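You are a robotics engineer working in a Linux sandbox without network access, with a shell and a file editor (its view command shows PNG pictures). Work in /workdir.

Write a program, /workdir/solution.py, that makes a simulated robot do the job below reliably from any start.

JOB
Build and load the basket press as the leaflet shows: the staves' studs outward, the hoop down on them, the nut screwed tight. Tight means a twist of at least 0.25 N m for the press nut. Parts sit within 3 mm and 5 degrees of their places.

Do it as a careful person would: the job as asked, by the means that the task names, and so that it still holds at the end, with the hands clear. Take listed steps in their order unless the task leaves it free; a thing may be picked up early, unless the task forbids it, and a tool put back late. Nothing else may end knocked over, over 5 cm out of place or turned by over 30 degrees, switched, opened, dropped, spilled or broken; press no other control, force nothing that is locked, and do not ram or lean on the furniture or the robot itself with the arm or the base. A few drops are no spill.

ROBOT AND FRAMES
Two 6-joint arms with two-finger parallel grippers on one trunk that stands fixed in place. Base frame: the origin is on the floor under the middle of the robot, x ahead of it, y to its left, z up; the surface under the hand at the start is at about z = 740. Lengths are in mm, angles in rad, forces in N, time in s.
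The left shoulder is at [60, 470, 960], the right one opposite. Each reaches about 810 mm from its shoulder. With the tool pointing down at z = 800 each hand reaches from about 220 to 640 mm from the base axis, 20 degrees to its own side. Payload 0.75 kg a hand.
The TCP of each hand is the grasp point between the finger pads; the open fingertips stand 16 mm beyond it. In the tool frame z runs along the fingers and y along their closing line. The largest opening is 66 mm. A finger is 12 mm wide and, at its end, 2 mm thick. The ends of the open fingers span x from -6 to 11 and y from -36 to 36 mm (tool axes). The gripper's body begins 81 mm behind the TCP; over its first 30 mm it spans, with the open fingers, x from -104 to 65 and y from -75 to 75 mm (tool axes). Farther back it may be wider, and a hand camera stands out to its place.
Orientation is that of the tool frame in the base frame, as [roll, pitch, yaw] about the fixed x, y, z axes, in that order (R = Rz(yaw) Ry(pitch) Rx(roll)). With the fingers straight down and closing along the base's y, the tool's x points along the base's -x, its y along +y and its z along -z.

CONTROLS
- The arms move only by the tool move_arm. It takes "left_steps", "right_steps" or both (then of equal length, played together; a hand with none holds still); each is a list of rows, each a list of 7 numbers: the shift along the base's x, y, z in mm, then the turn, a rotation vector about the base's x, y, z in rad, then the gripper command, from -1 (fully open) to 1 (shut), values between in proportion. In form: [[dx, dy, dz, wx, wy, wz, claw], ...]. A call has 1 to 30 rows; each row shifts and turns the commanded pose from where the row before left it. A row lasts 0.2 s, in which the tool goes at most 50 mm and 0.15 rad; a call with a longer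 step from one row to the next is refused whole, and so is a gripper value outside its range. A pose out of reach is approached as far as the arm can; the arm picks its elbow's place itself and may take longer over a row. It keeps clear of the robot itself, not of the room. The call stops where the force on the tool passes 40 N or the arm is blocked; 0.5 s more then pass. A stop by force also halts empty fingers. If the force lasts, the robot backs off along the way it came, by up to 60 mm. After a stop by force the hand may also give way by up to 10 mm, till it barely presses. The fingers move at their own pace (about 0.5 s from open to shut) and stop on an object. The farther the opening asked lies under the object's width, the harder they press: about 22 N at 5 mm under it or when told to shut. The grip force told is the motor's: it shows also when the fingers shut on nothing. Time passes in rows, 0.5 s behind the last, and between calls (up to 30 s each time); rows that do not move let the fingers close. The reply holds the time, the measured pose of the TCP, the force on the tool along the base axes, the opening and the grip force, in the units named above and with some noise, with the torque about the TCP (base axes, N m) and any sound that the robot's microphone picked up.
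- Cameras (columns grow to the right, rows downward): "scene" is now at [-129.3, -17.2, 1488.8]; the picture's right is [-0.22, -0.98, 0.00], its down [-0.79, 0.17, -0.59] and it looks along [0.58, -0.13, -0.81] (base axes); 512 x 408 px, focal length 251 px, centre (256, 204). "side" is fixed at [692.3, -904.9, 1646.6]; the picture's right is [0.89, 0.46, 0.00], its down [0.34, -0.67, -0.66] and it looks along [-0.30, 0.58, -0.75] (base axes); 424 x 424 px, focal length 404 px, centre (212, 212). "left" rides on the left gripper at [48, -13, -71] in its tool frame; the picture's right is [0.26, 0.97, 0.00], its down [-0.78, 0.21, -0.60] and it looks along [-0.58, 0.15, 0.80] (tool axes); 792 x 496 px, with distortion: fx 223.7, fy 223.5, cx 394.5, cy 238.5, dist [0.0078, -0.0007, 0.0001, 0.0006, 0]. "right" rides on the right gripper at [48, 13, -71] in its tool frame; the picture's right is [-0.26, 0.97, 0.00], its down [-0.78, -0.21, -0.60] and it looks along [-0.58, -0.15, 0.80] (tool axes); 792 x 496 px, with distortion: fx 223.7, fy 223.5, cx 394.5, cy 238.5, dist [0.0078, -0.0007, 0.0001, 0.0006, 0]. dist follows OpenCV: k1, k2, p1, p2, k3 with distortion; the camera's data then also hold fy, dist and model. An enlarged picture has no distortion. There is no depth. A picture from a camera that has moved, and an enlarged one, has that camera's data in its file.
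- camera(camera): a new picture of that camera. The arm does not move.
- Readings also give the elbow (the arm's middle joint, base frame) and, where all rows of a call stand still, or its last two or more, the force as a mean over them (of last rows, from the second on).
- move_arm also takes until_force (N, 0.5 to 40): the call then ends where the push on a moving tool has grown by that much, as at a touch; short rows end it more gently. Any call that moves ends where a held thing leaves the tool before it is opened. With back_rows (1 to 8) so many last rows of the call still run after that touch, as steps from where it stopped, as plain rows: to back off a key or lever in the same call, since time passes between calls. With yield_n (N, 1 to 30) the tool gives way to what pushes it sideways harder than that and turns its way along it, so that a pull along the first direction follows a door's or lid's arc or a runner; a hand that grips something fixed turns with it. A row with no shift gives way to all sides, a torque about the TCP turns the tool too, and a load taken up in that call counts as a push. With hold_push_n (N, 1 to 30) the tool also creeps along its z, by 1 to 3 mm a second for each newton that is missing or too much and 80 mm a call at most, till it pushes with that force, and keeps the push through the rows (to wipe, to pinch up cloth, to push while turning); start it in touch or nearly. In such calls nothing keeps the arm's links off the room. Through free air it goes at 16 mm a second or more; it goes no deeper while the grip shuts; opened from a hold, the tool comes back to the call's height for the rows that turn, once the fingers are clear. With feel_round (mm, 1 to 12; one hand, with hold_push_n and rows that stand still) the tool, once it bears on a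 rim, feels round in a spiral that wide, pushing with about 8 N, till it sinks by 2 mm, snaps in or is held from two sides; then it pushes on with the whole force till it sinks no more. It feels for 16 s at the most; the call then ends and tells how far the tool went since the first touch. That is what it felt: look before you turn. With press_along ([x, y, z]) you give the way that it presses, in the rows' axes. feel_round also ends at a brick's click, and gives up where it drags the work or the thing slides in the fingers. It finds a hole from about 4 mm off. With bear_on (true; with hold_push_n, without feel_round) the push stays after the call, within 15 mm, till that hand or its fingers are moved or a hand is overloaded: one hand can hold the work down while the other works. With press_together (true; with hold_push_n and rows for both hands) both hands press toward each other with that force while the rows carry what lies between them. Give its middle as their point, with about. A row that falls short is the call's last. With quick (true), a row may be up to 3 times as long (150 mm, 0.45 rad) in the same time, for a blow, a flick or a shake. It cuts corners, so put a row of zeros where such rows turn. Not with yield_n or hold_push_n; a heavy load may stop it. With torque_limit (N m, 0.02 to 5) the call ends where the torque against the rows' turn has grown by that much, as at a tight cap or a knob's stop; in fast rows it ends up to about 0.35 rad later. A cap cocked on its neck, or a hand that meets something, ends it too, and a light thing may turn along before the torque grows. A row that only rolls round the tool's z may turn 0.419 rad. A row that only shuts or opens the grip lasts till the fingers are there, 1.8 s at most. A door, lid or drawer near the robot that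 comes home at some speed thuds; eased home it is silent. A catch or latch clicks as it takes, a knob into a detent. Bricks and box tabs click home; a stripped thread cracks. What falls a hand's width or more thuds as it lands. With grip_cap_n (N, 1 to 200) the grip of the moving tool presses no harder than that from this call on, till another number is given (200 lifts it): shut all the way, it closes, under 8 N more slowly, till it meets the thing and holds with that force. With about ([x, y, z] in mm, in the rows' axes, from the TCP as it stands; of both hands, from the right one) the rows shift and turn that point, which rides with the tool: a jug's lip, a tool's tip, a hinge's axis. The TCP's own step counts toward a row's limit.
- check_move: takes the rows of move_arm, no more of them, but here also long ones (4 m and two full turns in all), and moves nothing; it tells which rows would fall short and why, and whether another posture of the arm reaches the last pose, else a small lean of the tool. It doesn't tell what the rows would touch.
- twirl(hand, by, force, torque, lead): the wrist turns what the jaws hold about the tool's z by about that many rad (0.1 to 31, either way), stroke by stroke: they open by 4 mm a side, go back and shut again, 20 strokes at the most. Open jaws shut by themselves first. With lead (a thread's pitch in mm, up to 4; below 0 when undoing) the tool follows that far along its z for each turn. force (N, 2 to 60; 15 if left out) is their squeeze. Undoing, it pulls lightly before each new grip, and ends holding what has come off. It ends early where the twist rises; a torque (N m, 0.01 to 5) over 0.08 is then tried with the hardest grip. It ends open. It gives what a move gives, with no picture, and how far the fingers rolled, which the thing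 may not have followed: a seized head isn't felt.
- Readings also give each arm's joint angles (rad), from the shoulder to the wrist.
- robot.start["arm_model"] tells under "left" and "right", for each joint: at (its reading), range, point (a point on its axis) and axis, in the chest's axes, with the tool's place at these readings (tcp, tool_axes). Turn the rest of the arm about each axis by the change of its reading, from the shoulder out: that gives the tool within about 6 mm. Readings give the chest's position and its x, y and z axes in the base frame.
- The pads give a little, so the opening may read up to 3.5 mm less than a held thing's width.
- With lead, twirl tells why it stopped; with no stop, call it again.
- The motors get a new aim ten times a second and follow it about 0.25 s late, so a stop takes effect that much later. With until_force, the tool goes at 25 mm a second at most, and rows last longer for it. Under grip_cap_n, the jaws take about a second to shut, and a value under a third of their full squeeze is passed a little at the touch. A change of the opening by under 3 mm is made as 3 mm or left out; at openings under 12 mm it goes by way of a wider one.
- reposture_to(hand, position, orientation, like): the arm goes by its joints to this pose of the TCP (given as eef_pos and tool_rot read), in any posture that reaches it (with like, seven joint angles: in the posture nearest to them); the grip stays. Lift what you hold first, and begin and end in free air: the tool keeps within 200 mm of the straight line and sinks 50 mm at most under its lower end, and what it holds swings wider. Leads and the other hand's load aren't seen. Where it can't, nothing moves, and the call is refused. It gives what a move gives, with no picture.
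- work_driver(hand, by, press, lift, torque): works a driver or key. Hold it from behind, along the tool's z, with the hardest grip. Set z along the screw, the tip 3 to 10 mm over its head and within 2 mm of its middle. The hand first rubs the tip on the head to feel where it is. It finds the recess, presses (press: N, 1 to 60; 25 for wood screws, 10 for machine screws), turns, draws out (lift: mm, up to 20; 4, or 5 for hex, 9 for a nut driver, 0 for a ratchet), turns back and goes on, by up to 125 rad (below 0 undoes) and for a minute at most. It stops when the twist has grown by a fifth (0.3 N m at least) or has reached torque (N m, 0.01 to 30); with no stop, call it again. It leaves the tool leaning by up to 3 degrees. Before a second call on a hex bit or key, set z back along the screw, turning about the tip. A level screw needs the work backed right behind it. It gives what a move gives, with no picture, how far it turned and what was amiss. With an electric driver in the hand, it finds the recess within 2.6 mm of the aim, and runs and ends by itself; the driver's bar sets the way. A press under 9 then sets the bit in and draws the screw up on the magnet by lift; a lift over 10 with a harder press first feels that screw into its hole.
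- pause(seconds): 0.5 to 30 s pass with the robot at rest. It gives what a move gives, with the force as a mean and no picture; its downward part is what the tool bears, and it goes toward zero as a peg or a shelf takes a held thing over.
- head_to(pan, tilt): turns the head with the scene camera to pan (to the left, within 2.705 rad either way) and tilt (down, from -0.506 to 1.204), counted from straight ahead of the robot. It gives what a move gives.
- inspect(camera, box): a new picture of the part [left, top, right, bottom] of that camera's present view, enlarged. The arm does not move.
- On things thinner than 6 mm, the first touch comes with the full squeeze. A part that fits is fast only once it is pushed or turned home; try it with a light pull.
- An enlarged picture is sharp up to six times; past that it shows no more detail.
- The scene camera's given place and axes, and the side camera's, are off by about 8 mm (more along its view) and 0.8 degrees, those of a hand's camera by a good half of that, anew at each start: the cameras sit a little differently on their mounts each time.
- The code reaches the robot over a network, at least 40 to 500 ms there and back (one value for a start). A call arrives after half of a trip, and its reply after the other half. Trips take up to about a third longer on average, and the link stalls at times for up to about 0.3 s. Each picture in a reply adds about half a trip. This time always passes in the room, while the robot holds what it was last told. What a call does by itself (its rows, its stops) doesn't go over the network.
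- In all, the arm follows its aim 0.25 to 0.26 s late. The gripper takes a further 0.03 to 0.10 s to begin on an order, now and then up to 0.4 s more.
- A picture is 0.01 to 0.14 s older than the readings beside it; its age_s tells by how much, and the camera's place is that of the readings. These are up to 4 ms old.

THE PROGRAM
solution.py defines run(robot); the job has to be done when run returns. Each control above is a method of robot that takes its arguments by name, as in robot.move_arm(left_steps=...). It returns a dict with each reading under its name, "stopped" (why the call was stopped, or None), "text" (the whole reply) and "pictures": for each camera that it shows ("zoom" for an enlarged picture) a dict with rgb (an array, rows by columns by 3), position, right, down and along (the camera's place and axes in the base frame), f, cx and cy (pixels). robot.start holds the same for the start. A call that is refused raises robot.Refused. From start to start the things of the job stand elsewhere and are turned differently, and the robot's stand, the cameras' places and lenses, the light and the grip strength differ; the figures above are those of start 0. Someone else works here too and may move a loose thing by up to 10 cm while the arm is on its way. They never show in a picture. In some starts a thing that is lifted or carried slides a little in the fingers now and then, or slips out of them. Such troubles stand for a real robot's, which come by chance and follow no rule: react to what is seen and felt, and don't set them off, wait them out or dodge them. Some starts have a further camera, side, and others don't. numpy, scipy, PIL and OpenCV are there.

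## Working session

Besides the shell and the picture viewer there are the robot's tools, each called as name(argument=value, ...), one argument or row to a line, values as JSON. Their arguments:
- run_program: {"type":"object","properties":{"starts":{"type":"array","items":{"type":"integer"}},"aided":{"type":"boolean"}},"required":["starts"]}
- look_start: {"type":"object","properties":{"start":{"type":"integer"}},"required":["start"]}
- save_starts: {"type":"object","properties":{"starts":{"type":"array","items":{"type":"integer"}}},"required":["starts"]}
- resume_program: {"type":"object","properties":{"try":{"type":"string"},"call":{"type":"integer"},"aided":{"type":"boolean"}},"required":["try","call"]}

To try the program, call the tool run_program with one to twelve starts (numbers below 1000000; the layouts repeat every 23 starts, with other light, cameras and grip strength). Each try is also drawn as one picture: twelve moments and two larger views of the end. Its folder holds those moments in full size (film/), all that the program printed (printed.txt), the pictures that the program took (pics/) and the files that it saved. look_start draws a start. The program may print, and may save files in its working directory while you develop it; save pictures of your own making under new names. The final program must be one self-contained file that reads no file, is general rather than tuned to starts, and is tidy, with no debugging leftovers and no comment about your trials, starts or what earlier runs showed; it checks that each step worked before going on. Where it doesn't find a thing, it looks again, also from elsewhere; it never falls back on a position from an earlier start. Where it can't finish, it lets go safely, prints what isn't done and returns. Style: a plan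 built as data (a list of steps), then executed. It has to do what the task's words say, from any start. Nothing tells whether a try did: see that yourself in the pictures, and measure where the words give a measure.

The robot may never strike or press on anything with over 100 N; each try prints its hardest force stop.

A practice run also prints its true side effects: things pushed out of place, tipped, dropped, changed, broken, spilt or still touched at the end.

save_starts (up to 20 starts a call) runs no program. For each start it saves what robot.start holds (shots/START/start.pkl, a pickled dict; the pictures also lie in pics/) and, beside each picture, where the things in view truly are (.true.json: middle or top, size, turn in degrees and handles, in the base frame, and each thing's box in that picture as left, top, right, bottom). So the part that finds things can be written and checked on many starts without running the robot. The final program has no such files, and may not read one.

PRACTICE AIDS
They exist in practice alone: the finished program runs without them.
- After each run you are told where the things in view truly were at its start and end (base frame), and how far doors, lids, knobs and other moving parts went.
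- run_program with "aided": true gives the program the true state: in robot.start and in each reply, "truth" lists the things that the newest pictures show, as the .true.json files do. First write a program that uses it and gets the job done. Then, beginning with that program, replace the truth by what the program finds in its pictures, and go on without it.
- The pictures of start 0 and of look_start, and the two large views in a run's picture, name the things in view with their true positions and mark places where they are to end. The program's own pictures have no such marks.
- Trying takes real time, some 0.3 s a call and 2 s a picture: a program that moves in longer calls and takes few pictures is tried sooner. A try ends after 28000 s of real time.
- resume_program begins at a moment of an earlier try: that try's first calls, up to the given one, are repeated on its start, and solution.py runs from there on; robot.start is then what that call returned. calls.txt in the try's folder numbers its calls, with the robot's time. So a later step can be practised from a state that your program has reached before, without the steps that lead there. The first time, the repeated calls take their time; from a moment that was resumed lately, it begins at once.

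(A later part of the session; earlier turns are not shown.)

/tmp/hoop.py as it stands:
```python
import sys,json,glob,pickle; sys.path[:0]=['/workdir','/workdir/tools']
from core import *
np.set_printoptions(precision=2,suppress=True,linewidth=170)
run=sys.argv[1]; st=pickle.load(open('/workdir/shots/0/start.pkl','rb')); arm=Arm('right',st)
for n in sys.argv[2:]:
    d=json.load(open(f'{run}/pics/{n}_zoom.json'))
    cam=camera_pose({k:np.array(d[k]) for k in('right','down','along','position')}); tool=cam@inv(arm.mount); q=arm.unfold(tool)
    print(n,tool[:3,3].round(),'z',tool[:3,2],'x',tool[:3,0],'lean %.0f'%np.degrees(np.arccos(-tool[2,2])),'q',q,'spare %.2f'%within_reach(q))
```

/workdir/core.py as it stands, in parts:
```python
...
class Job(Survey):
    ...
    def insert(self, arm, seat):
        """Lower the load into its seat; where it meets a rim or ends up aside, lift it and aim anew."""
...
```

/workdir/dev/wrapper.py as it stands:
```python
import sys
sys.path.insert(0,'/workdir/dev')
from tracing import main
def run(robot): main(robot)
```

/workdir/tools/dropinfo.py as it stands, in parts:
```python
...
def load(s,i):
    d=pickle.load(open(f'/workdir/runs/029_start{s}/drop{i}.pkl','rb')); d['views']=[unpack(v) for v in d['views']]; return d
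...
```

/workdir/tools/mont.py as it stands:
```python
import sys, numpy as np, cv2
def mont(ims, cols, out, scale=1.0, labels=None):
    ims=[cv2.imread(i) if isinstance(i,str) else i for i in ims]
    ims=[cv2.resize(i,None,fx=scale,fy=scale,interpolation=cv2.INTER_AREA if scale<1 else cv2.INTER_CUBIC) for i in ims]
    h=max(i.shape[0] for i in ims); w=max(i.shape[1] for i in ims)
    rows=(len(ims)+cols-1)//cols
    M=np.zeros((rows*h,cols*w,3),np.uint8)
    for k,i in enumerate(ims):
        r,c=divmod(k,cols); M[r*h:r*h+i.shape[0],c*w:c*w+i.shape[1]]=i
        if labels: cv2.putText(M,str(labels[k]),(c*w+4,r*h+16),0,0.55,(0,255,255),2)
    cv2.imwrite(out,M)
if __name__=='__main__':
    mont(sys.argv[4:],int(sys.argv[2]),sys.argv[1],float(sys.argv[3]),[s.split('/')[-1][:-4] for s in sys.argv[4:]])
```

```bash
cd /workdir && cat dev/tracing.py; ls dev tools; ls runs/050_start136/pics | wc -l; ls runs/050_start136/pics | sed -n 1,10p
```

```text
"""Dev only: a Job that logs what it does."""
from harness import *
import traceback, copy
class Counting:
    def __init__(s,robot,n=0): s.robot=robot; s.n=n; s.start=robot.start; s.Refused=robot.Refused; s.time=robot.start['time_s']; s.last=None
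    def __getattr__(s,name):
        f=getattr(s.robot,name)
        def call(**k):
            r=f(**k); s.n+=1; s.time=r.get('time_s',s.time)
            if name!='inspect': s.last=r
            if r.get('stopped'): say('   STOPPED',s.n,r['stopped'])
            for line in r['text'].split('\n'):
                if 'sound' in line.lower() or 'hear' in line.lower(): say('   SOUND',s.n,line[:200])
            return r
        return call
FITS=[]
def wrapfit(name):
    f=getattr(core,name)
    def g(views,bodies,frame,spread,*a,**k):
        top=not wrapfit.depth; wrapfit.depth+=1
        try: fit=f(views,bodies,frame,spread,*a,**k)
        finally: wrapfit.depth-=1
        if top and not wrapfit.quiet: FITS.append((views[0] if isinstance(views,list) else views,[(s,fit.motion@w) for s,w in bodies],fit,six(inv(frame)@fit.motion@frame),a[0] if a else ()))
        return fit
    setattr(core,name,g)
wrapfit.depth=0; wrapfit.quiet=False
wrapfit('align'); wrapfit('hunt')
def flush(tag,n):
    if not FITS: return
    imgs={}; txt=[]
    for i,(v,b,fit,m,scr) in enumerate(FITS):
        imgs[id(v)]=overlay(v,b,scr,col=[(0,255,255),(255,255,0),(255,0,255)][i%3],img=imgs.get(id(v))); txt.append('%.2f/%d %s'%(fit.share,fit.count,m.round(1)))
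    for k,im in enumerate(imgs.values()): cv2.imwrite('o%04d%s_%s.jpg'%(n,'abcdefghijklmnopqrstuvwxyz'[k%26] if k else '',tag),im,[cv2.IMWRITE_JPEG_QUALITY,88])
    say('  ',n,tag,' | '.join(txt[:4])); FITS.clear()
class Traced(Job):
    def __init__(s,robot):
        s.robot=Counting(robot); s.resumed=s.restore()
        if not s.resumed: super().__init__(s.robot)
    def dump(s):
        r=s.robot; d={k:v for k,v in s.__dict__.items() if k!='robot'}
        class P(pickle.Pickler):
            def persistent_id(self,o):
                for k,v in SHAPES.items():
                    if o is v: return k
                if isinstance(o,np.ndarray) and o.size>300000: return 'big'
        with open('state_%04d_%.1f.pkl'%(r.n,r.time),'wb') as f: P(f).dump(d)
    def restore(s):
        class U(pickle.Unpickler):
            def persistent_load(self,k): return SHAPES.get(k)
        c=[]
        for f in glob.glob('/workdir/runs/*/state_*.pkl'):
            t=float(f[:-4].split('_')[-1])
            if abs(t-s.robot.time)<1.5 and s.robot.time>0:
                d=U(open(f,'rb')).load(); c.append((max(round(length(a.chain(a.q)[2][:3,3]-s.robot.start[a.name+'_eef_pos'])/3) for a in d['arms']),-os.path.getmtime(f),f,d))
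        if not c: return False
        e,_,f,d=min(c,key=lambda c:c[:2]); say('restored',f,e); s.__dict__.update(d); s.robot.n=int(f.split('_')[-2]); return True
def hook(name,text=None):
    f=getattr(Job,name)
    def g(s,*a,**k):
        top=not hook.depth; hook.depth+=1
        try: r=f(s,*a,**k)
        finally:
            hook.depth-=1
            if top: flush(name,s.robot.n)
        if text: say('     ',text(s,r,*a))
        return r
    setattr(Traced,name,g)
hook.depth=0
hook('locate'); hook('in_hand'); hook('sighting'); hook('confirm',lambda s,r,arm,thing,seat,*a:'sits %s %s'%(r,six(inv(seat)@thing.where).round(1))); hook('gauge',lambda s,r,arm,seat:'off %s held %s w %.1f F %s'%((s.offset(arm,r)*[1,1,1,57.3,57.3,57.3]).round(1),six(arm.load.grasp.pose@arm.load.held).round(1),arm.width,arm.force))
def _choose(s,loose,seat,*a):
    if not loose: return None,0
    s.dump(); t0=time.time(); m,more=Job.choose(s,loose,seat,*a); kind=loose[0].kind
    if not m: return m,more
    g=KINDS[kind].grasps[m.grasp]
    say('==',s.robot.n,kind,seat,m.arm.name,'from',m.thing.where[:3,3].round(),'to',m.goal[:3,3].round(),'more',more,'cost %.1f'%m.cost,'w',g.width,'pad',(g.pose@shift(*PAD))[:3,3].round(),'lean %.0f'%np.degrees(np.arccos(-.9999*(m.goal@g.pose)[2,2])),'swivel %.2f %d'%tuple(m.swivel),'%.1fs'%(time.time()-t0))
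    return m,more
Traced.choose=_choose
def _settle(s,arm,tool,*a,**k):
    n=s.robot.n; r=Job.settle(s,arm,tool,*a,**k)
    if not r: say('      settle',r,s.robot.n-n,six(inv(tool)@arm.tool()).round(1))
    return r
Traced.settle=_settle

_route=core.route
def route2(arm,goal,*a):
    t0=time.time(); r=_route(arm,goal,*a)
    if time.time()-t0>1.5 or r is None or len(r)>3: say('      route',None if r is None else len(r),'%.1fs'%(time.time()-t0))
    return r
core.route=route2

def start_no():
    return int(os.getcwd().split('start')[-1])
def pack(v): return dict(png=cv2.imencode('.png',v.rgb)[1],f=v.f,centre=v.centre,camera=v.camera,screens=v.screens)
def unpack(d): return View(cv2.imdecode(d['png'],1),d['f'],d['centre'],d['camera'],d['screens'])
def names(bodies): return [(next(k for k,v in SHAPES.items() if v is s),w) for s,w in bodies]
_inv=core.inventory; NINV=[0]
def inv2(views,known,wanted,middle,hints=()):
    NINV[0]+=1; t0=time.time()
    pickle.dump(dict(views=[pack(v) for v in views],known=names(known),wanted=wanted),open('stock%d.pkl'%NINV[0],'wb'))
    wrapfit.quiet=True; things,missing=_inv(views,known,wanted,middle,hints); wrapfit.quiet=False
    cv2.imwrite('stock%d.jpg'%NINV[0],overlay(views[0],known+[t.body() for t in things]))
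    T=truth_things(start_no()%23); o=[]
    for t in things:
        u=min(T,key=lambda u:length(u.frame()[:3,3]-t.frame()[:3,3])); e=six(inv(u.where)@t.where); sym=t.kind in('hoop','block','nut')
        if u.kind!=t.kind or length(e[:3])>12 or min(abs(e[5]),abs(abs(e[5])-180) if sym else 999)>5: o.append('%s%s~%s%s'%(t.kind,t.where[:3,3].round(),u.kind,e.round()))
    say('STOCK',NINV[0],len(views),'views missing',missing,'odd',*o,'%.0fs'%(time.time()-t0))
    return things,missing
core.inventory=inv2
def _find(s):
    wrapfit.quiet=True; pan=Job.panorama
    def p2(self):
        v=pan(self); pickle.dump(pack(v),open('pan.pkl','wb')); return v
    Traced.panorama=p2
    try: Job.find_fixtures(s)
    finally: wrapfit.quiet=False; del Traced.panorama
    say('FIX',[(n,six(w)[[0,1,5]].round()) for n,w in names(s.fixtures())])
Traced.find_fixtures=_find
def _cal(s):
    try: Job.calibrate(s)
    finally: say('CAL',len(s.calibration.sightings),'median %.2f'%np.median(np.abs(s.calibration.residual)),'max',np.abs(s.calibration.residual).max(1).round(1),six(s.press)[[0,1,5]])
Traced.calibrate=_cal
def _attempt(s,action,arguments):
    if s.resumed and action in('find_fixtures','calibrate','take_stock') and (s.bench or action=='find_fixtures' or (action=='calibrate' and len(s.calibration.sightings)>10)): return True
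    say('##',s.robot.n,action,*arguments,'t=%.0f'%s.robot.time); s.dump()
    return Job.attempt(s,action,arguments)
Traced.attempt=_attempt
def _print(*a):
    say('PRINT',*a)
    if sys.exc_info()[0]: say('    at',' < '.join(f.name for f in traceback.extract_tb(sys.exc_info()[2])[::-1] if 'core' in f.filename))
    print(*[str(x)[:90] for x in a])
core.print=_print
def _let_go(s):
    s.dump(); Job.let_go(s)
Traced.let_go=_let_go
def main(robot):
    t0=time.time(); job=Traced(robot)
    core.Job=lambda robot:job
    try: core.run(robot)
    except Exception: say(traceback.format_exc()); raise
    say('END',job.robot.n,'calls t=%.0f real %.0f'%(job.robot.time,time.time()-t0))

def _grip(s,arm,opening,*a):
    Job.grip(s,arm,opening,*a)
    if opening==0: say('      grip',s.robot.n,'w',arm.width,'F',arm.force)
Traced.grip=_grip
Traced.offset=lambda s,arm,goal: untwist(inv(goal) @ arm.tool() @ arm.load.held)

def _play(s,arm,aims,*a,**k):
    r=Job.play(s,arm,aims,*a,**k)
    if sys._getframe(1).f_code.co_name=='tighten': say('      twist',s.robot.n,'q6 %.3f aim %.3f T %.2f'%(arm.q[5],arm.aim[5],arm.torque),'z %.1f'%arm.tool()[2,3],'F',arm.force)
    return r
Traced.play=_play
dev:
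__pycache__
b1.pkl
b2.pkl
bundle.py
cams0.pkl
chaos.py
core_028.py
core_baseline.py
core_v2.py
core_v3.py
core_v4.py
draw.py
drops.py
f0.py
f1.py
f2.py
f3.py
f4.py
f5.py
g0.py
g1.py
g2.py
g3.py
g4.py
g5.py
g6.py
geo.py
harness.py
kin.py
par.py
recover.py
review.py
rig0.py
src_033
tipx.py
tracing.py
wrapper.py

tools:
__pycache__
bias.py
brief.sh
build.sh
det.py
dropinfo.py
dropinv.py
dropplan.py
ed.py
feas.py
feasall.sh
inserts.py
long.py
mont.py
offl.py
pic.py
pshape.py
pshape2.py
reach0.py
score.py
seen.py
shares.py
sheet.py
slides.py
smoke.py
stock.py
stock2.py
stuck.py
tintv.py
trace.py
trace2.py
truth.py
tumb.py
756
000_left.json
000_left.png
000_right.json
000_right.png
000_scene.json
000_scene.png
000_side.json
000_side.png
004_zoom.json
004_zoom.png
```

```bash
cd /workdir && ls runs/050_start136/pics | grep png | awk -F_ '$1>=585 && $1<=660' | tr '\n' ' '; echo; python3 /tmp/hoop.py runs/050_start136 $(ls runs/050_start136/pics | grep zoom.png | awk -F_ '$1>=590 && $1<=622 {print $1}'); cat tools/sheet.py
```

```text
585_zoom.png 586_zoom.png 590_zoom.png 591_zoom.png 594_zoom.png 595_zoom.png 598_zoom.png 599_zoom.png 603_zoom.png 609_zoom.png 612_zoom.png 615_zoom.png 642_zoom.png 643_zoom.png 644_zoom.png 645_zoom.png 646_zoom.png 647_zoom.png 649_zoom.png 650_zoom.png 652_zoom.png 653_zoom.png 655_zoom.png 656_zoom.png 659_zoom.png 660_zoom.png 
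590 [ 288.  250. 1087.] z [ 0.04  0.03 -1.  ] x [-0.98 -0.18 -0.05] lean 3 q [ 1.27  0.96  0.2  -0.04  1.94  1.07] spare -0.22
591 [ 288.  250. 1087.] z [ 0.04  0.03 -1.  ] x [-0.98 -0.18 -0.05] lean 3 q [ 1.27  0.96  0.2  -0.04  1.94  1.07] spare -0.22
594 [ 487.  160. 1091.] z [ 0.28  0.02 -0.96] x [-0.94 -0.18 -0.28] lean 16 q [ 1.04  0.96  0.2  -0.24  1.81  0.77] spare -0.22
595 [ 487.  160. 1091.] z [ 0.28  0.02 -0.96] x [-0.94 -0.18 -0.28] lean 16 q [ 1.04  0.96  0.2  -0.24  1.81  0.77] spare -0.22
598 [ 425.  180. 1088.] z [ 0.04  0.02 -1.  ] x [0.98 0.19 0.04] lean 3 q [ 1.07  0.96  0.2  -0.03  1.95 -2.28] spare -0.22
599 [ 425.  180. 1088.] z [ 0.04  0.02 -1.  ] x [0.98 0.19 0.04] lean 3 q [ 1.07  0.96  0.2  -0.03  1.95 -2.28] spare -0.22
603 [ 571. -416.  808.] z [ 0.06 -0.   -1.  ] x [-1.    0.06 -0.06] lean 3 q [ 0.11  0.7   1.37 -0.01  1.02  0.17] spare 0.50
609 [ 574. -420.  782.] z [ 0.04  0.   -1.  ] x [-1.    0.06 -0.04] lean 2 q [ 0.1   0.76  1.35 -0.    0.99  0.16] spare 0.44
612 [427. -62. 928.] z [ 0.02 -0.12 -0.99] x [-0.03 -0.99  0.12] lean 7 q [ 0.87  0.85  0.68 -0.09  1.69 -0.68] spare 0.26
615 [430. -58. 904.] z [ 0.02 -0.25 -0.97] x [-0.04 -0.97  0.25] lean 15 q [ 0.9   1.1   0.3  -0.18  1.93 -0.68] spare -0.12
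"""Offline: contact sheet of a run's close-up pictures between two picture numbers. usage: run a b [cols scale]"""
import sys,json,glob; sys.path.insert(0,'/workdir/tools')
from mont import mont
run=sys.argv[1]; a,b=int(sys.argv[2]),int(sys.argv[3]); cols=int(sys.argv[4]) if len(sys.argv)>4 else 10; sc=float(sys.argv[5]) if len(sys.argv)>5 else .24
L=sorted((int(f.split('/')[-1].split('_')[0]),f) for f in glob.glob(run+'/pics/*_zoom.json'))
K=[]
for n,f in L:
    d=json.load(open(f))
    if a<=n<=b and d['position'][0]>50 and d['position'][2]<1125: K.append((n,f[:-4]+'png'))
print(len(K),L[-1][0]); K=K[:90]
mont([f for n,f in K],cols,'/tmp/m.png',sc,[n for n,f in K])
```

```bash
cd /workdir && python3 - <<'E'
import sys; sys.path.insert(0,'tools')
from mont import mont
L=[603,609,612,615]
mont([f'runs/050_start136/pics/{n}_zoom.png' for n in L],2,'/tmp/m.png',1.0,L)
E
```

```text
(no output)
```

View /tmp/m.png

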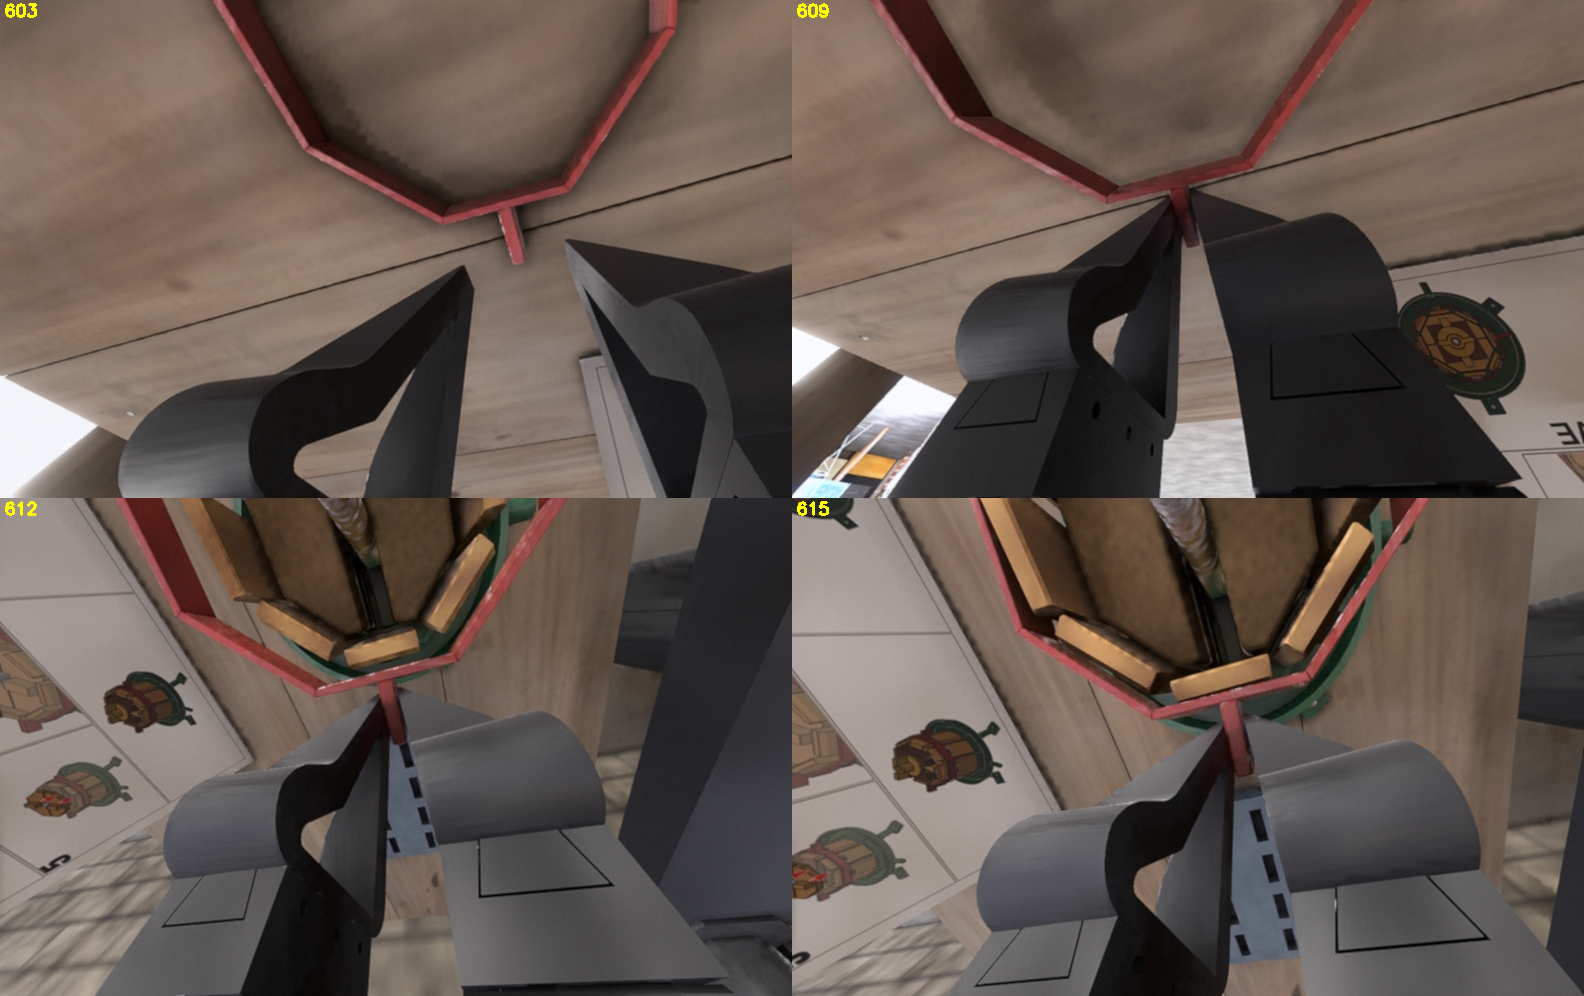

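```bash
cd /workdir && cat src/3_views.py; cat tools/trace.py | head -40
```

```text
# ---------------------------------------------------------------- pictures, and models fitted to their edges

Fit = namedtuple("Fit", "motion share count covariance")


class View:
    """A picture with its pinhole camera; colours are kept as log brightness and two log tints."""

    def __init__(self, rgb, f, centre, camera, screens=()):
        self.rgb, self.f, self.centre, self.camera = rgb, f, np.array(centre, float), camera
        self.screens = list(screens)
        r, g, b = np.log(rgb.astype(np.float32) + 14).transpose(2, 0, 1)
        self.colour = np.dstack([(r + g + b) / 3, r - b, 2 * g - r - b])
        self.size = np.array(rgb.shape[1::-1])

    def reduced(self, times):
        rgb = cv2.resize(self.rgb, None, fx=1 / times, fy=1 / times, interpolation=cv2.INTER_AREA)
        return View(rgb, self.f / times, (self.centre + 0.5) / times - 0.5, self.camera, self.screens)

    def pixels(self, points):
        """The pixels of points that are given in the camera's frame."""
        return self.f * points[..., :2] / np.maximum(points[..., 2:], 1) + self.centre

    def project(self, points):
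        return self.pixels(carry(inv(self.camera), points))

    def shows(self, pixels, margin=3):
        return ((pixels > margin) & (pixels < self.size - 1 - margin)).all(-1)

    def rays(self, pixels):
        flat = (np.asarray(pixels) - self.centre) / self.f
        return np.concatenate([flat, np.ones_like(flat[..., :1])], -1) @ self.camera[:3, :3].T

    def ground(self, pixels, height):
        """Where the pixels' rays meet a level plane."""
        rays, eye = self.rays(pixels), self.camera[:3, 3]
        return eye + rays * (height - eye[2]) / np.minimum(rays[..., 2:], -1e-3)

    def clear(self, points, screens=()):
        """Which of the points (base frame) no screen hides; a screen is (bulk, pose, margin)."""
        seen = np.ones(len(points), bool)
        for bulk, where, grow in [*self.screens, *screens]:
            local = inv(where)
            seen[seen] = ~bulk.hides(carry(local, self.camera[:3, 3]), carry(local, points[seen]), grow)
        return seen


def sample(image, pixels):
    pixels = np.asarray(pixels, np.float32)
    return cv2.remap(image, pixels[..., 0], pixels[..., 1], cv2.INTER_LINEAR, borderMode=cv2.BORDER_REPLICATE)


def sight(view, shape, where, screens=(), most=300):
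    """Edge points of a shape that a view shows: base frame, pixels, and normals in the picture."""
    index = shape.edges(carry(inv(where), view.camera[:3, 3]))
    local = inv(view.camera) @ where
    points = carry(local, shape.points[index])
    index = index[view.shows(view.pixels(points)) & (points[:, 2] > 10)]
    index = index[view.clear(carry(where, shape.points[index]), screens)]
    points = carry(local, shape.points[index])
    pixels = view.pixels(points)
    along = view.pixels(points + 0.1 * shape.along[index] @ local[:3, :3].T) - pixels
    weight = np.minimum(1, length(along) * points[:, 2] / (0.06 * view.f))
    keep = np.random.default_rng(0).random(len(index)) < weight * most / max(weight.sum(), 1)
    return carry(where, shape.points[index[keep]]), pixels[keep], unit(along[keep])[:, ::-1] * (1, -1)


def crossings(view, pixels, normals, span):
    """The edges that cross each normal: their offsets (px) and strengths (0 to 1), strongest first."""
    steps = np.arange(-span - 4, span + 5)[None, :, None]
    along = normals[:, None, ::-1] * (1, -1)
    lines = pixels[:, None] + steps * normals[:, None]
    left, middle, right = (sum(sample(view.colour, lines + (side + k) * along) for k in (-1, 0, 1)) / 3
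                           for side in (-3, 0, 3))
    kernel = np.array([[-0.1, -0.45, -0.75, 0, 0.75, 0.45, 0.1]], np.float32) / 1.3
    across = length(cv2.filter2D((left + middle + right) / 3, -1, kernel))
    askew = length(cv2.blur(left - right, (3, 1)))
    a, b, c = across[:, 3:-5], across[:, 4:-4], across[:, 5:-3]
    clean = np.maximum(b - 0.6 * askew[:, 4:-4], 0)
    strength = np.where((b > a) & (b >= c), clean ** 2 / (clean ** 2 + 0.09 ** 2), 0)
    offset = np.arange(-span, span + 1) + np.clip(0.5 * (c - a) / np.maximum(2 * b - a - c, 1e-6), -0.5, 0.5)
    best = np.argsort(-strength, axis=1)[:, :2 + span // 3]
    return np.take_along_axis(offset, best, 1), np.take_along_axis(strength, best, 1)


def levers(view, frame, points, normals):
    """How far points (base frame) move along their picture normals for a small twist of the frame."""
    p = carry(inv(view.camera), points)
    pull = np.c_[normals, -(normals * p[:, :2]).sum(1) / p[:, 2]] * view.f / p[:, 2:]
    pull = pull @ view.camera[:3, :3].T @ frame[:3, :3]
    return np.c_[pull, np.cross(carry(inv(frame), points), pull)]


def consensus(lever, offset, strength, mean, starts, width):
    """The change of unknowns (each of spread 1 about its mean) that lays most points on edges."""
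    rng = np.random.default_rng(1)
    values, axes = np.linalg.eigh(lever.T @ lever / len(lever))
    size = np.minimum(1.0, 1.2 * width / np.sqrt(np.maximum(values, 1e-9)))
    z = (rng.normal(size=(starts, len(mean))) * size * rng.uniform(0.3, 1, (starts, 1))) @ axes.T
    z[0] = 0
    trust = min(1.0, 80 / len(lever))
    for sigma in np.geomspace(width, 1.0, 7):
        miss = offset - (z @ lever.T)[..., None]
        weight = strength * np.exp(-0.5 * (miss / sigma) ** 2)
        weight *= trust / sigma ** 2 / (0.25 + weight.sum(2, keepdims=True))
        normal = (lever.T * weight.sum(2)[:, None]) @ lever + np.eye(len(mean))
        z = np.linalg.solve(normal, ((weight * offset).sum(2) @ lever + mean)[..., None])[..., 0]
    miss = offset - (z @ lever.T)[..., None]
    hits = (strength * np.exp(-0.5 * (miss / 1.3) ** 2)).max(2)
    best = np.argmax(hits.sum(1) * trust - 0.25 * ((z - mean) ** 2).sum(1))
    return z[best], hits[best].mean(), np.linalg.inv(normal[best])


def outlines(view, bodies, screens=()):
    """What sight gives, for several bodies (shape, pose) that may hide each other."""
    parts = [sight(view, shape, where, [(s, w, 0.0) for j, (s, w) in enumerate(bodies) if j != k] + list(screens),
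                   400 if shape is SHAPES["press"] else 250) for k, (shape, where) in enumerate(bodies)]
    return [np.concatenate(column) for column in zip(*parts)]


def align(views, bodies, frame, spread, screens=(), spans=(10, 4), starts=60, start=np.eye(4)):
    """Move bodies as one, about a frame and within a spread, till their edges lie on those of the views."""
    spread = np.array(spread, float)
    total = untwist(inv(frame) @ start @ frame)
    for span in spans:
        motion = frame @ twist(total) @ inv(frame)
        found = []
        for view in views:
            points, pixels, normals = outlines(view, [(s, motion @ w) for s, w in bodies], screens)
            if len(points) >= 12:
                found.append((levers(view, motion @ frame, points, normals), *crossings(view, pixels, normals, span)))
        if not found:
            return Fit(motion, 0.0, 0, np.diag(spread ** 2))
        lever, offset, strength = (np.concatenate(column) for column in zip(*found))
        step, share, covariance = consensus(lever * spread, offset, strength, -total / spread, starts, span / 3)
        total = untwist(twist(total) @ twist(step * spread))
        starts = max(6, starts // 4)
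    return Fit(frame @ twist(total) @ inv(frame), share, len(lever), covariance * np.outer(spread, spread))


def edge_maps(view, blur):
    """For eight directions, how clearly an edge crosses each pixel."""
    smooth = cv2.GaussianBlur(view.colour, (0, 0), 0.8)
    gx, gy = (cv2.Sobel(smooth, -1, *d, scale=0.25) for d in ((1, 0), (0, 1)))
    xx, xy, yy = (cv2.GaussianBlur((a * b).sum(2), (0, 0), 0.8) for a, b in ((gx, gx), (gx, gy), (gy, gy)))
    power = np.hypot(xx - yy, 2 * xy) + 1e-9
    level = power / (power + 0.08 ** 2)
    maps = []
    for a in np.arange(8) * PI / 4:
        agree = ((xx - yy) * np.float32(np.cos(a)) + 2 * xy * np.float32(np.sin(a))) / power
        crest = level * np.maximum(agree, 0) ** 2
        maps.append(cv2.GaussianBlur(crest - 0.7 * cv2.blur(crest, (15, 15)), (0, 0), blur))
    return np.array(maps)


def direction(normals):
    return np.round(np.arctan2(normals[..., 1], normals[..., 0]) * 8 / PI).astype(int) % 8


def hunt(view, bodies, frame, spread, screens=(), tries=4):
    """Like align, for bodies that may lie far from where they are expected in the picture."""
    ray = carry(inv(view.camera), frame[:3, 3])
    small = view.reduced(max(1, round(view.f / ray[2] / 1.3)))
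    _, pixels, normals = outlines(small, bodies, screens)
    if len(pixels) < 12:
        return Fit(np.eye(4), 0.0, 0, np.diag(np.square(spread)))
    reach = int(min(120, 3 * max(spread[:3]) * small.f / ray[2] + 4))
    maps = np.pad(edge_maps(small, 1.2), ((0, 0), (reach, reach), (reach, reach)))
    score = sum(maps[k, v:v + 2 * reach + 1, u:u + 2 * reach + 1]
                for (u, v), k in zip(pixels.round().astype(int), direction(normals)))
    peaks = np.argwhere(score >= cv2.dilate(score, np.ones((7, 7))))
    fits = []
    for v, u in peaks[np.argsort(-score[tuple(peaks.T)])[:tries]] - reach:
        moved = unit(ray + np.array([u, v, 0]) * ray[2] / small.f) * length(ray)
        fits.append(align([small], bodies, frame, spread, screens, (8, 4), 60,
                          shift(*view.camera[:3, :3] @ (moved - ray))))
    best = max(fits, key=lambda fit: fit.share * min(1, fit.count / len(pixels)))
    return align([view], bodies, frame, spread, screens, (8, 4), 30, best.motion)


"""Offline: poses of boards and blocks in saved pictures. usage: run px py pic..."""
import sys,json; sys.path[:0]=['/workdir','/workdir/tools']
from core import *
run=sys.argv[1]; press=shift(float(sys.argv[2]),float(sys.argv[3]),BENCH)
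def seats(k): return [(SHAPES[k],press@s) for s in KINDS[k].seats]
ims=[]
for n in sys.argv[4:]:
    n,_,blocks=n.partition(':')
    d=json.load(open(f'{run}/pics/{n}_zoom.json')); rgb=cv2.imread(f'{run}/pics/{n}_zoom.png')[...,::-1].copy()
    cam=camera_pose({k:np.array(d[k]) for k in('right','down','along','position')})
    v=View(rgb,d['f'],(d['cx']-.5,d['cy']-.5),cam)
    base=[(SHAPES['press'],press)]+seats('stave')+seats('hoop')
    bl=[seats('block')[int(c)] for c in blocks if c in '01']
    scr=[(s.bulk,w,.5) for s,w in seats('board')+bl]
    fr=press@shift(z=140)
    fit=hunt(v,base+seats('board')+bl,fr,(9,9,6,.04,.04,.04),tries=8)
    v=View(rgb,d['f'],(d['cx']-.5,d['cy']-.5),inv(fit.motion)@cam)
    out=f'{n} press {fit.share:.2f}'
    pic=rgb[...,::-1].copy()
    for name,(s,w) in [('board',b) for b in seats('board')]+[('block',b) for b in bl]:
        others=[(a.bulk if 0 else a,b,.3) for a,b in base+seats('board')+bl if b is not w and not np.allclose(b,w)]
        f=align([v],[(s,w)],w@shift(*s.middle),(2.5,2.5,.3,.005,.005,.05),others,(24,12,6,4),200)
        m=f.motion@w; dl=carry(m,s.middle)-carry(w,s.middle); yaw=np.degrees(untwist(inv(w)@m)[5])
        out+=f' | {name}@{(carry(w,s.middle)-press[:3,3])[:2].round()} d={dl[:2].round(1)} {yaw:.1f}° {f.share:.2f}/{f.count}'
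        for p in sight(v,s,m,others)[1]: cv2.circle(pic,tuple(p.round().astype(int)),1,(0,255,0),-1)
    for p in outlines(v,base,[(s,w,0) for s,w in seats('board')+bl])[1]: cv2.circle(pic,tuple(p.round().astype(int)),1,(255,255,0),-1)
    print(out); ims.append(pic)
from mont import mont
mont(ims,3,'/tmp/m.png',0.7,sys.argv[4:])
```

```bash
cd /workdir && cmp core.py dev/core_v4.py && cp dev/wrapper.py solution.py && cat tools/brief.sh
```

```text
#!/bin/bash
# brief.sh RUNDIR... : the notable lines of logs
for d in "$@"; do echo "--- $d"; grep -E "^STOCK|^PRINT|^    at|^END|STOPPED|SOUND|sits False|Error|route None" $d/log.txt | grep -vE "missing \[\] odd [0-9]+s" | cut -c1-${W:-190}; done
```

run_program(
  starts=[134,135,136],
)

```text
start 134: the program ran to its end; ended at 1745 s after 790 calls; force stops 0; side effects: none; picture: runs/051_start134/film.png
truly, at the start (base frame, mm): oak stave middle [383.0, 140.0, 792.0], turned 139.0 degrees; oak stave middle [600.0, 146.0, 792.0], turned -170.0 degrees; oak stave middle [599.0, -194.0, 792.0], turned -3.0 degrees; oak stave middle [256.0, -93.0, 792.0], turned 167.0 degrees; oak stave middle [453.0, -78.0, 792.0], turned 125.0 degrees; oak stave middle [285.0, 220.0, 792.0], turned -47.0 degrees; oak stave middle [307.0, 130.0, 792.0], turned -34.0 degrees; oak stave middle [279.0, -165.0, 792.0], turned -59.0 degrees; iron hoop middle [527.0, -372.0, 748.0], turned 63.0 degrees; pomace parcel middle [577.0, -93.0, 780.0], turned 150.0 degrees; half board middle [312.0, -276.0, 753.0], turned -74.0 degrees; press block middle [457.0, -678.0, 753.0], turned -85.0 degrees; pomace parcel middle [299.0, 27.0, 780.0], turned -153.0 degrees; half board middle [296.0, -525.0, 753.0], turned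 72.0 degrees; press block middle [362.0, -630.0, 753.0], turned 98.0 degrees; press nut middle [328.0, -91.0, 756.0], turned -4.0 degrees
truly, at the end (base frame, mm): oak stave middle [370.0, -200.0, 842.0], turned -90.0 degrees; oak stave middle [388.0, -242.0, 842.0], turned -45.0 degrees; oak stave middle [472.0, -242.0, 842.0], turned 45.0 degrees; oak stave middle [430.0, -141.0, 842.0], turned 180.0 degrees; oak stave middle [472.0, -158.0, 842.0], turned 135.0 degrees; oak stave middle [430.0, -259.0, 842.0], turned 0.0 degrees; oak stave middle [388.0, -158.0, 842.0], turned -135.0 degrees; oak stave middle [489.0, -200.0, 842.0], turned 90.0 degrees; iron hoop middle [429.0, -199.0, 872.0], turned -90.0 degrees; pomace parcel middle [402.0, -200.0, 830.0], turned 89.0 degrees; half board middle [456.0, -200.0, 883.0], turned -90.0 degrees; press block middle [432.0, -222.0, 895.0], turned -88.0 degrees; pomace parcel middle [459.0, -199.0, 830.0], turned -90.0 degrees; half board middle [403.0, -200.0, 883.0], turned 90.0 degrees; press block middle [430.0, -178.0, 895.0], turned -91.0 degrees; press nut middle [430.0, -200.0, 924.0], turned -163.0 degrees
Trouble: the parcel has left the fingers
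The press is built and the nut is tight.

start 135: the program ran to its end; ended at 1627 s after 841 calls; force stops 0; side effects: none; picture: runs/051_start135/film.png
truly, at the start (base frame, mm): oak stave middle [429.0, -126.0, 792.0], turned -159.0 degrees; oak stave middle [557.0, -304.0, 792.0], turned 45.0 degrees; oak stave middle [318.0, -335.0, 792.0], turned -10.0 degrees; oak stave middle [270.0, -267.0, 792.0], turned -177.0 degrees; oak stave middle [303.0, 147.0, 792.0], turned -78.0 degrees; oak stave middle [579.0, 151.0, 792.0], turned -54.0 degrees; oak stave middle [343.0, 100.0, 792.0], turned -177.0 degrees; oak stave middle [305.0, 41.0, 792.0], turned -33.0 degrees; iron hoop middle [494.0, -444.0, 748.0], turned 175.0 degrees; pomace parcel middle [382.0, -42.0, 780.0], turned 91.0 degrees; half board middle [316.0, -537.0, 753.0], turned 2.0 degrees; press block middle [297.0, -743.0, 753.0], turned -117.0 degrees; pomace parcel middle [539.0, -178.0, 780.0], turned 153.0 degrees; half board middle [599.0, -695.0, 753.0], turned 29.0 degrees; press block middle [655.0, -525.0, 753.0], turned 67.0 degrees; press nut middle [273.0, -67.0, 756.0], turned 174.0 degrees
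truly, at the end (base frame, mm): oak stave middle [472.0, -208.0, 842.0], turned 135.0 degrees; oak stave middle [489.0, -250.0, 842.0], turned 90.0 degrees; oak stave middle [472.0, -292.0, 842.0], turned 45.0 degrees; oak stave middle [430.0, -190.0, 842.0], turned 180.0 degrees; oak stave middle [430.0, -310.0, 842.0], turned 0.0 degrees; oak stave middle [388.0, -292.0, 842.0], turned -45.0 degrees; oak stave middle [370.0, -250.0, 842.0], turned -90.0 degrees; oak stave middle [388.0, -208.0, 842.0], turned -135.0 degrees; iron hoop middle [430.0, -249.0, 872.0], turned 90.0 degrees; pomace parcel middle [457.0, -249.0, 830.0], turned -90.0 degrees; half board middle [457.0, -250.0, 883.0], turned -90.0 degrees; press block middle [430.0, -272.0, 895.0], turned -90.0 degrees; pomace parcel middle [403.0, -249.0, 830.0], turned 90.0 degrees; half board middle [404.0, -250.0, 883.0], turned 91.0 degrees; press block middle [430.0, -228.0, 895.0], turned -89.0 degrees; press nut middle [430.0, -250.0, 924.0], turned 20.0 degrees
Trouble: the block has left the fingers
The press is built and the nut is tight.

start 136: the program ran to its end; ended at 2066 s after 943 calls; force stops 0; side effects: none; picture: runs/051_start136/film.png
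truly, at the start (base frame, mm): oak stave middle [576.0, -97.0, 792.0], turned -21.0 degrees; oak stave middle [441.0, 319.0, 792.0], turned -60.0 degrees; oak stave middle [630.0, 221.0, 792.0], turned 69.0 degrees; oak stave middle [395.0, 274.0, 792.0], turned -103.0 degrees; oak stave middle [313.0, 62.0, 792.0], turned -171.0 degrees; oak stave middle [628.0, 73.0, 792.0], turned -27.0 degrees; oak stave middle [368.0, -6.0, 792.0], turned 67.0 degrees; oak stave middle [327.0, -60.0, 792.0], turned 76.0 degrees; iron hoop middle [531.0, -411.0, 748.0], turned 179.0 degrees; pomace parcel middle [330.0, 303.0, 780.0], turned 117.0 degrees; half board middle [307.0, -345.0, 753.0], turned -177.0 degrees; press block middle [257.0, -563.0, 753.0], turned -154.0 degrees; pomace parcel middle [328.0, 182.0, 780.0], turned -19.0 degrees; half board middle [283.0, -450.0, 753.0], turned -66.0 degrees; press block middle [420.0, -566.0, 753.0], turned -151.0 degrees; press nut middle [449.0, -287.0, 756.0], turned 54.0 degrees
truly, at the end (base frame, mm): oak stave middle [472.0, -108.0, 842.0], turned 135.0 degrees; oak stave middle [430.0, -209.0, 842.0], turned 0.0 degrees; oak stave middle [388.0, -192.0, 842.0], turned -45.0 degrees; oak stave middle [388.0, -108.0, 842.0], turned -135.0 degrees; oak stave middle [472.0, -192.0, 842.0], turned 45.0 degrees; oak stave middle [370.0, -150.0, 842.0], turned -90.0 degrees; oak stave middle [489.0, -150.0, 842.0], turned 90.0 degrees; oak stave middle [430.0, -91.0, 842.0], turned -180.0 degrees; iron hoop middle [430.0, -149.0, 872.0], turned -90.0 degrees; pomace parcel middle [403.0, -148.0, 830.0], turned 90.0 degrees; half board middle [406.0, -150.0, 883.0], turned 90.0 degrees; press block middle [429.0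, -172.0, 895.0], turned -92.0 degrees; pomace parcel middle [458.0, -150.0, 830.0], turned -90.0 degrees; half board middle [457.0, -149.0, 883.0], turned -90.0 degrees; press block middle [430.0, -128.0, 895.0], turned 91.0 degrees; press nut middle [430.0, -150.0, 924.0], turned 49.0 degrees
Trouble: the stave has left the fingers
Trouble: the stave has left the fingers
The press is built and the nut is tight.
```

```bash
cd /workdir && cp core.py solution.py; for s in 134 135 136; do echo "--- $s"; awk '/^## .* fill hoop/{p=1} /^## .* fill board 1/{p=0} p' runs/051_start$s/log.txt | cut -c1-200; done
```

```text
--- 134
## 488 fill hoop 0 t=1064
      route 2 1.7s
== 488 hoop 0 right from [ 520. -375.  740.] to [ 425. -202.  864.] more 0 cost 1.2 w 6 pad [-77.   0.  10.] lean 1 swivel 0.00 0 2.3s
   490 locate 0.86/242 [ 0.7  0.2 -0.4 -0.1  0.   0.4]
      grip 496 w 5.4 F [2.9 1.5 3.4]
   498 in_hand 0.82/210 [ 0.4 -0.1 -1.1  0.7  0.1  0.4]
      route 3 1.7s
   501 gauge 0.81/209 [-0.1 -0.1 -0.4  0.7 -5.2  0.4] | 0.68/1043 [ 0.1 -0.1 -0.1  0.  -0.  -0.2]
      off [-1.9  1.  45.5 -0.   5.6 -0.1] held [-0.8 -0.3 -5.4  0.7  5.1 -0.4] w 5.4 F [ 4.2  2.4 -2.6]
   505 gauge 0.81/173 [-0.  -0.1  0.7  0.6  0.1  0.4] | 0.71/873 [ 0.1 -0.2 -0.4 -0.1  0.1 -0.1]
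      off [-1.2 -0.1 19.3  0.2 -0.1 -0.2] held [-0.7 -0.4 -6.   0.7  5.  -0.4] w 5.4 F [-0.6  0.1 -1.2]
   507 gauge 0.79/141 [-0.2  0.1  0.1  0.4  0.3  0.4] | 0.67/841 [ 0.1 -0.2  0.  -0.1  0.1 -0.2]
      off [-1.1  0.3 10.6  0.  -0.3  0.1] held [-0.9 -0.4 -5.7  0.4  4.7 -0.3] w 5.4 F [ 0.9 -0.3 -0.9]
   509 gauge 0.69/56 [ 0.3 -0.2 -0.1  0.1  0.1  0.4] | 0.65/822 [ 0.3 -0.3 -0.4  0.   0.  -0.2]
      off [ 0.4  0.9  1.8  0.  -0.1  0.2] held [-0.9 -0.4 -5.7  0.4  4.7 -0.3] w 5.4 F [ 0.3  1.  -0.3]
   511 gauge 0.67/38 [-0.2 -0.2 -0.1  0.7  0.   0.2] | 0.66/799 [ 0.2 -0.3 -0.3  0.   0.1 -0.2]
      off [ 0.9  0.4  0.  -0.2 -0.3  0.2] held [-0.9 -0.4 -5.7  0.4  4.7 -0.3] w 5.4 F [ 0.4 -0.1  4. ]
   516 confirm 0.67/1055 [-0.   0.1 -0.4 -0.1  0.1 -0.1] | 0.77/127 [ 0.7  0.5  0.5  0.2 -0.1  0.1]
      sits True [0.7 0.6 0.  0.  0.  0.1]
--- 135
## 374 fill hoop 0 t=741
== 374 hoop 0 right from [ 496. -447.  741.] to [ 432. -253.  864.] more 0 cost 1.5 w 6 pad [-77.   0.  10.] lean 1 swivel 0.00 0 1.3s
   377 locate 0.89/241 [ 0.7 -0.4 -1.6 -0.1  0.   0.2]
      grip 382 w 5.3 F [-3.  -0.2 -0.6]
   384 in_hand 0.80/88 [-1.6 -0.3  0.7  0.3 -0.4  0.1]
   386 gauge 0.79/91 [ 0.4  0.4 -1.3 -0.   0.5 -0.2] | 0.79/591 [ 0.1  0.5 -0.5 -0.   0.1  0.2]
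      off [-1.4 -0.6 50.6  0.2  0.8 -0.2] held [1.2 0.6 0.4 0.  0.1 0.2] w 5.3 F [ 0.2  0.5 -0.8]
   390 gauge 0.79/43 [ 0.4  0.1  0.3 -0.4 -0.1 -0.1] | 0.78/517 [-0.   0.4 -0.6 -0.  -0.   0.2]
      off [ 0.2 -1.2 21.1 -0.1 -0.1 -0.1] held [1.2 0.6 0.4 0.  0.1 0.2] w 5.3 F [ 0.8  0.9 -0.7]
   392 gauge 0.84/39 [ 0.6  0.3  0.5 -0.8 -0.2 -0.2] | 0.77/506 [-0.2  0.6 -0.4 -0.1 -0.   0.2]
      off [-0.2 -0.9 11.5 -0.4 -0.1  0. ] held [1.2 0.6 0.4 0.  0.1 0.2] w 5.3 F [-0.5 -0.2  0.5]
   394 gauge 0.81/36 [ 0.1  0.2  0.5 -0.8 -0.3  0.1] | 0.80/487 [ 0.1  0.6 -0.4 -0.1 -0.   0.2]
      off [-0.1 -0.   1.4 -0.3 -0.   0.2] held [1.2 0.6 0.4 0.  0.1 0.2] w 5.3 F [ 1.   0.1 -1.4]
   396 gauge 0.77/36 [ 0.5  0.1  0.1 -0.7 -0.4  0. ] | 0.79/484 [-0.3  0.7 -0.6 -0.1 -0.2  0.2]
      off [-0.2  0.3  0.4 -0.   0.3 -0.1] held [1.2 0.6 0.4 0.  0.1 0.2] w 5.3 F [0.8 1.3 9.2]
   401 confirm 0.74/972 [-0.7  0.2 -0.3 -0.  -0.3  0.3] | 0.83/117 [-0.3 -0.2  0.4  0.1  0.3 -0.3]
      sits True [-0.3 -0.2  0.   0.   0.  -0.3]
--- 136
## 626 fill hoop 0 t=1382
== 626 hoop 0 right from [ 523. -415.  741.] to [ 424. -154.  864.] more 0 cost 1.7 w 6 pad [-77.   0.  10.] lean 1 swivel 0.00 0 1.2s
   629 locate 0.85/247 [ 0.1 -1.1 -1.6 -0.2 -0.2 -0.1]
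      grip 632 w 5.5 F [-1.8 -0.5  0.8]
   634 in_hand 0.81/210 [-0.5  0.2 -0.9  0.3 -6.   0.1]
   638 gauge 0.75/221 [ -0.   -0.4   0.8   0.9 -10.4   0.5] | 0.69/1161 [-0.1  0.4 -0.4  0.1  0.  -0.3]
      off [-2.8 -0.  40.5  0.4 10.2 -0.4] held [ -6.1   0.1 -21.1   0.9  16.4  -0.5] w 5.5 F [ 0.2 -0.6  1.2]
   643 gauge 0.70/180 [ 0.4 -0.8  2.4  0.4 -4.8  0.3] | 0.63/1014 [ 0.2  0.4 -0.2 -0.1  0.  -0.2]
      off [ 0.3  0.5 13.2 -0.2  4.7  0. ] held [ -8.5   0.7 -29.4   0.4  21.2  -0.2] w 5.5 F [0.3 0.8 0.3]
   645 gauge 0.88/177 [-0.1 -0.1 -2.1  0.5 -5.7  0.2] | 0.66/890 [-0.1  0.4 -0.6 -0.1  0.1 -0.2]
      off [-1.9 -0.5  6.2  0.   5.7  0.2] held [-12.8   0.2 -33.8   0.5  26.9  -0.2] w 5.5 F [-0.4  0.8 -0.3]
   647 gauge 0.85/123 [ 0.5 -0.2 -0.2 -0.1 -0.4 -0.1] | 0.65/839 [ 0.2  0.5 -0.6 -0.2 -0.  -0.4]
      off [ 0.1 -0.1  1.2 -0.7  0.7  0.5] held [-12.5   0.2 -34.1  -0.2  27.2   0.1] w 5.5 F [-0.3  0.1 -1.1]
   649 gauge 0.81/109 [ 0.   0.   0.1  0.5  0.1 -0.2] | 0.62/836 [ 0.1  0.5 -0.8 -0.2 -0.1 -0.4]
      off [ 0.7 -0.2  0.9  0.1 -0.1  0.4] held [-12.5   0.5 -34.1   0.4  27.2   0.3] w 5.5 F [-0.1 -1.1  4.4]
   654 confirm 0.63/1036 [-0.2 -0.1 -0.1  0.1 -0.1  0. ] | 0.79/182 [ 1.   0.2 -0.2 -0.3  0.8 -0.2]
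      sits True [ 0.9  0.1  0.   0.   0.  -0.2]
```

```bash
cd /workdir && for s in 134 135; do echo == $s; python3 - <<E
import json,glob,numpy as np,cv2
run='runs/050_start$s'
L=sorted((int(f.split('/')[-1].split('_')[0]),f) for f in glob.glob(run+'/pics/*_zoom.json'))
o=[]
for n,f in L:
    d=json.load(open(f))
    if d['position'][0]>50 and d['position'][2]<1125:
        im=cv2.imread(f[:-4]+'png').astype(float); b,g,r=im.transpose(2,0,1)
        red=((r>1.6*g)&(r>1.4*b)&(g<1.15*b)&(r>60)).mean()
        if red>0.02: o.append(n)
print(o)
E
done
```

```text
== 134
[558, 560, 562, 567, 580, 585, 590]
== 135
[428, 487, 546, 583, 586, 588, 590, 595, 598, 618, 628, 631, 633, 635, 640, 688, 718, 728, 738, 749, 759, 770, 781, 791, 801, 812, 821, 830]
```

```bash
cd /workdir && python3 - <<'E'
import sys,glob,json; sys.path.insert(0,'tools')
from mont import mont
def pics(run,a,b):
    L=sorted((int(f.split('/')[-1].split('_')[0]),f) for f in glob.glob(run+'/pics/*_zoom.json'))
    return [(n,f[:-4]+'png') for n,f in L if a<=n<=b and json.load(open(f))['position'][0]>50 and json.load(open(f))['position'][2]<1000]
K=pics('runs/050_start134',480,570)[-9:]+pics('runs/050_start135',420,645)
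print([n for n,f in K])
mont([f for n,f in K],6,'/tmp/m.png',0.33,[n for n,f in K])
E
```

```text
[535, 537, 539, 547, 553, 558, 560, 562, 570, 428, 487, 546, 552, 555, 560, 562, 564, 566, 571, 573, 579, 586, 588, 590, 609, 611, 613, 620, 625, 631, 633, 635, 642]
```

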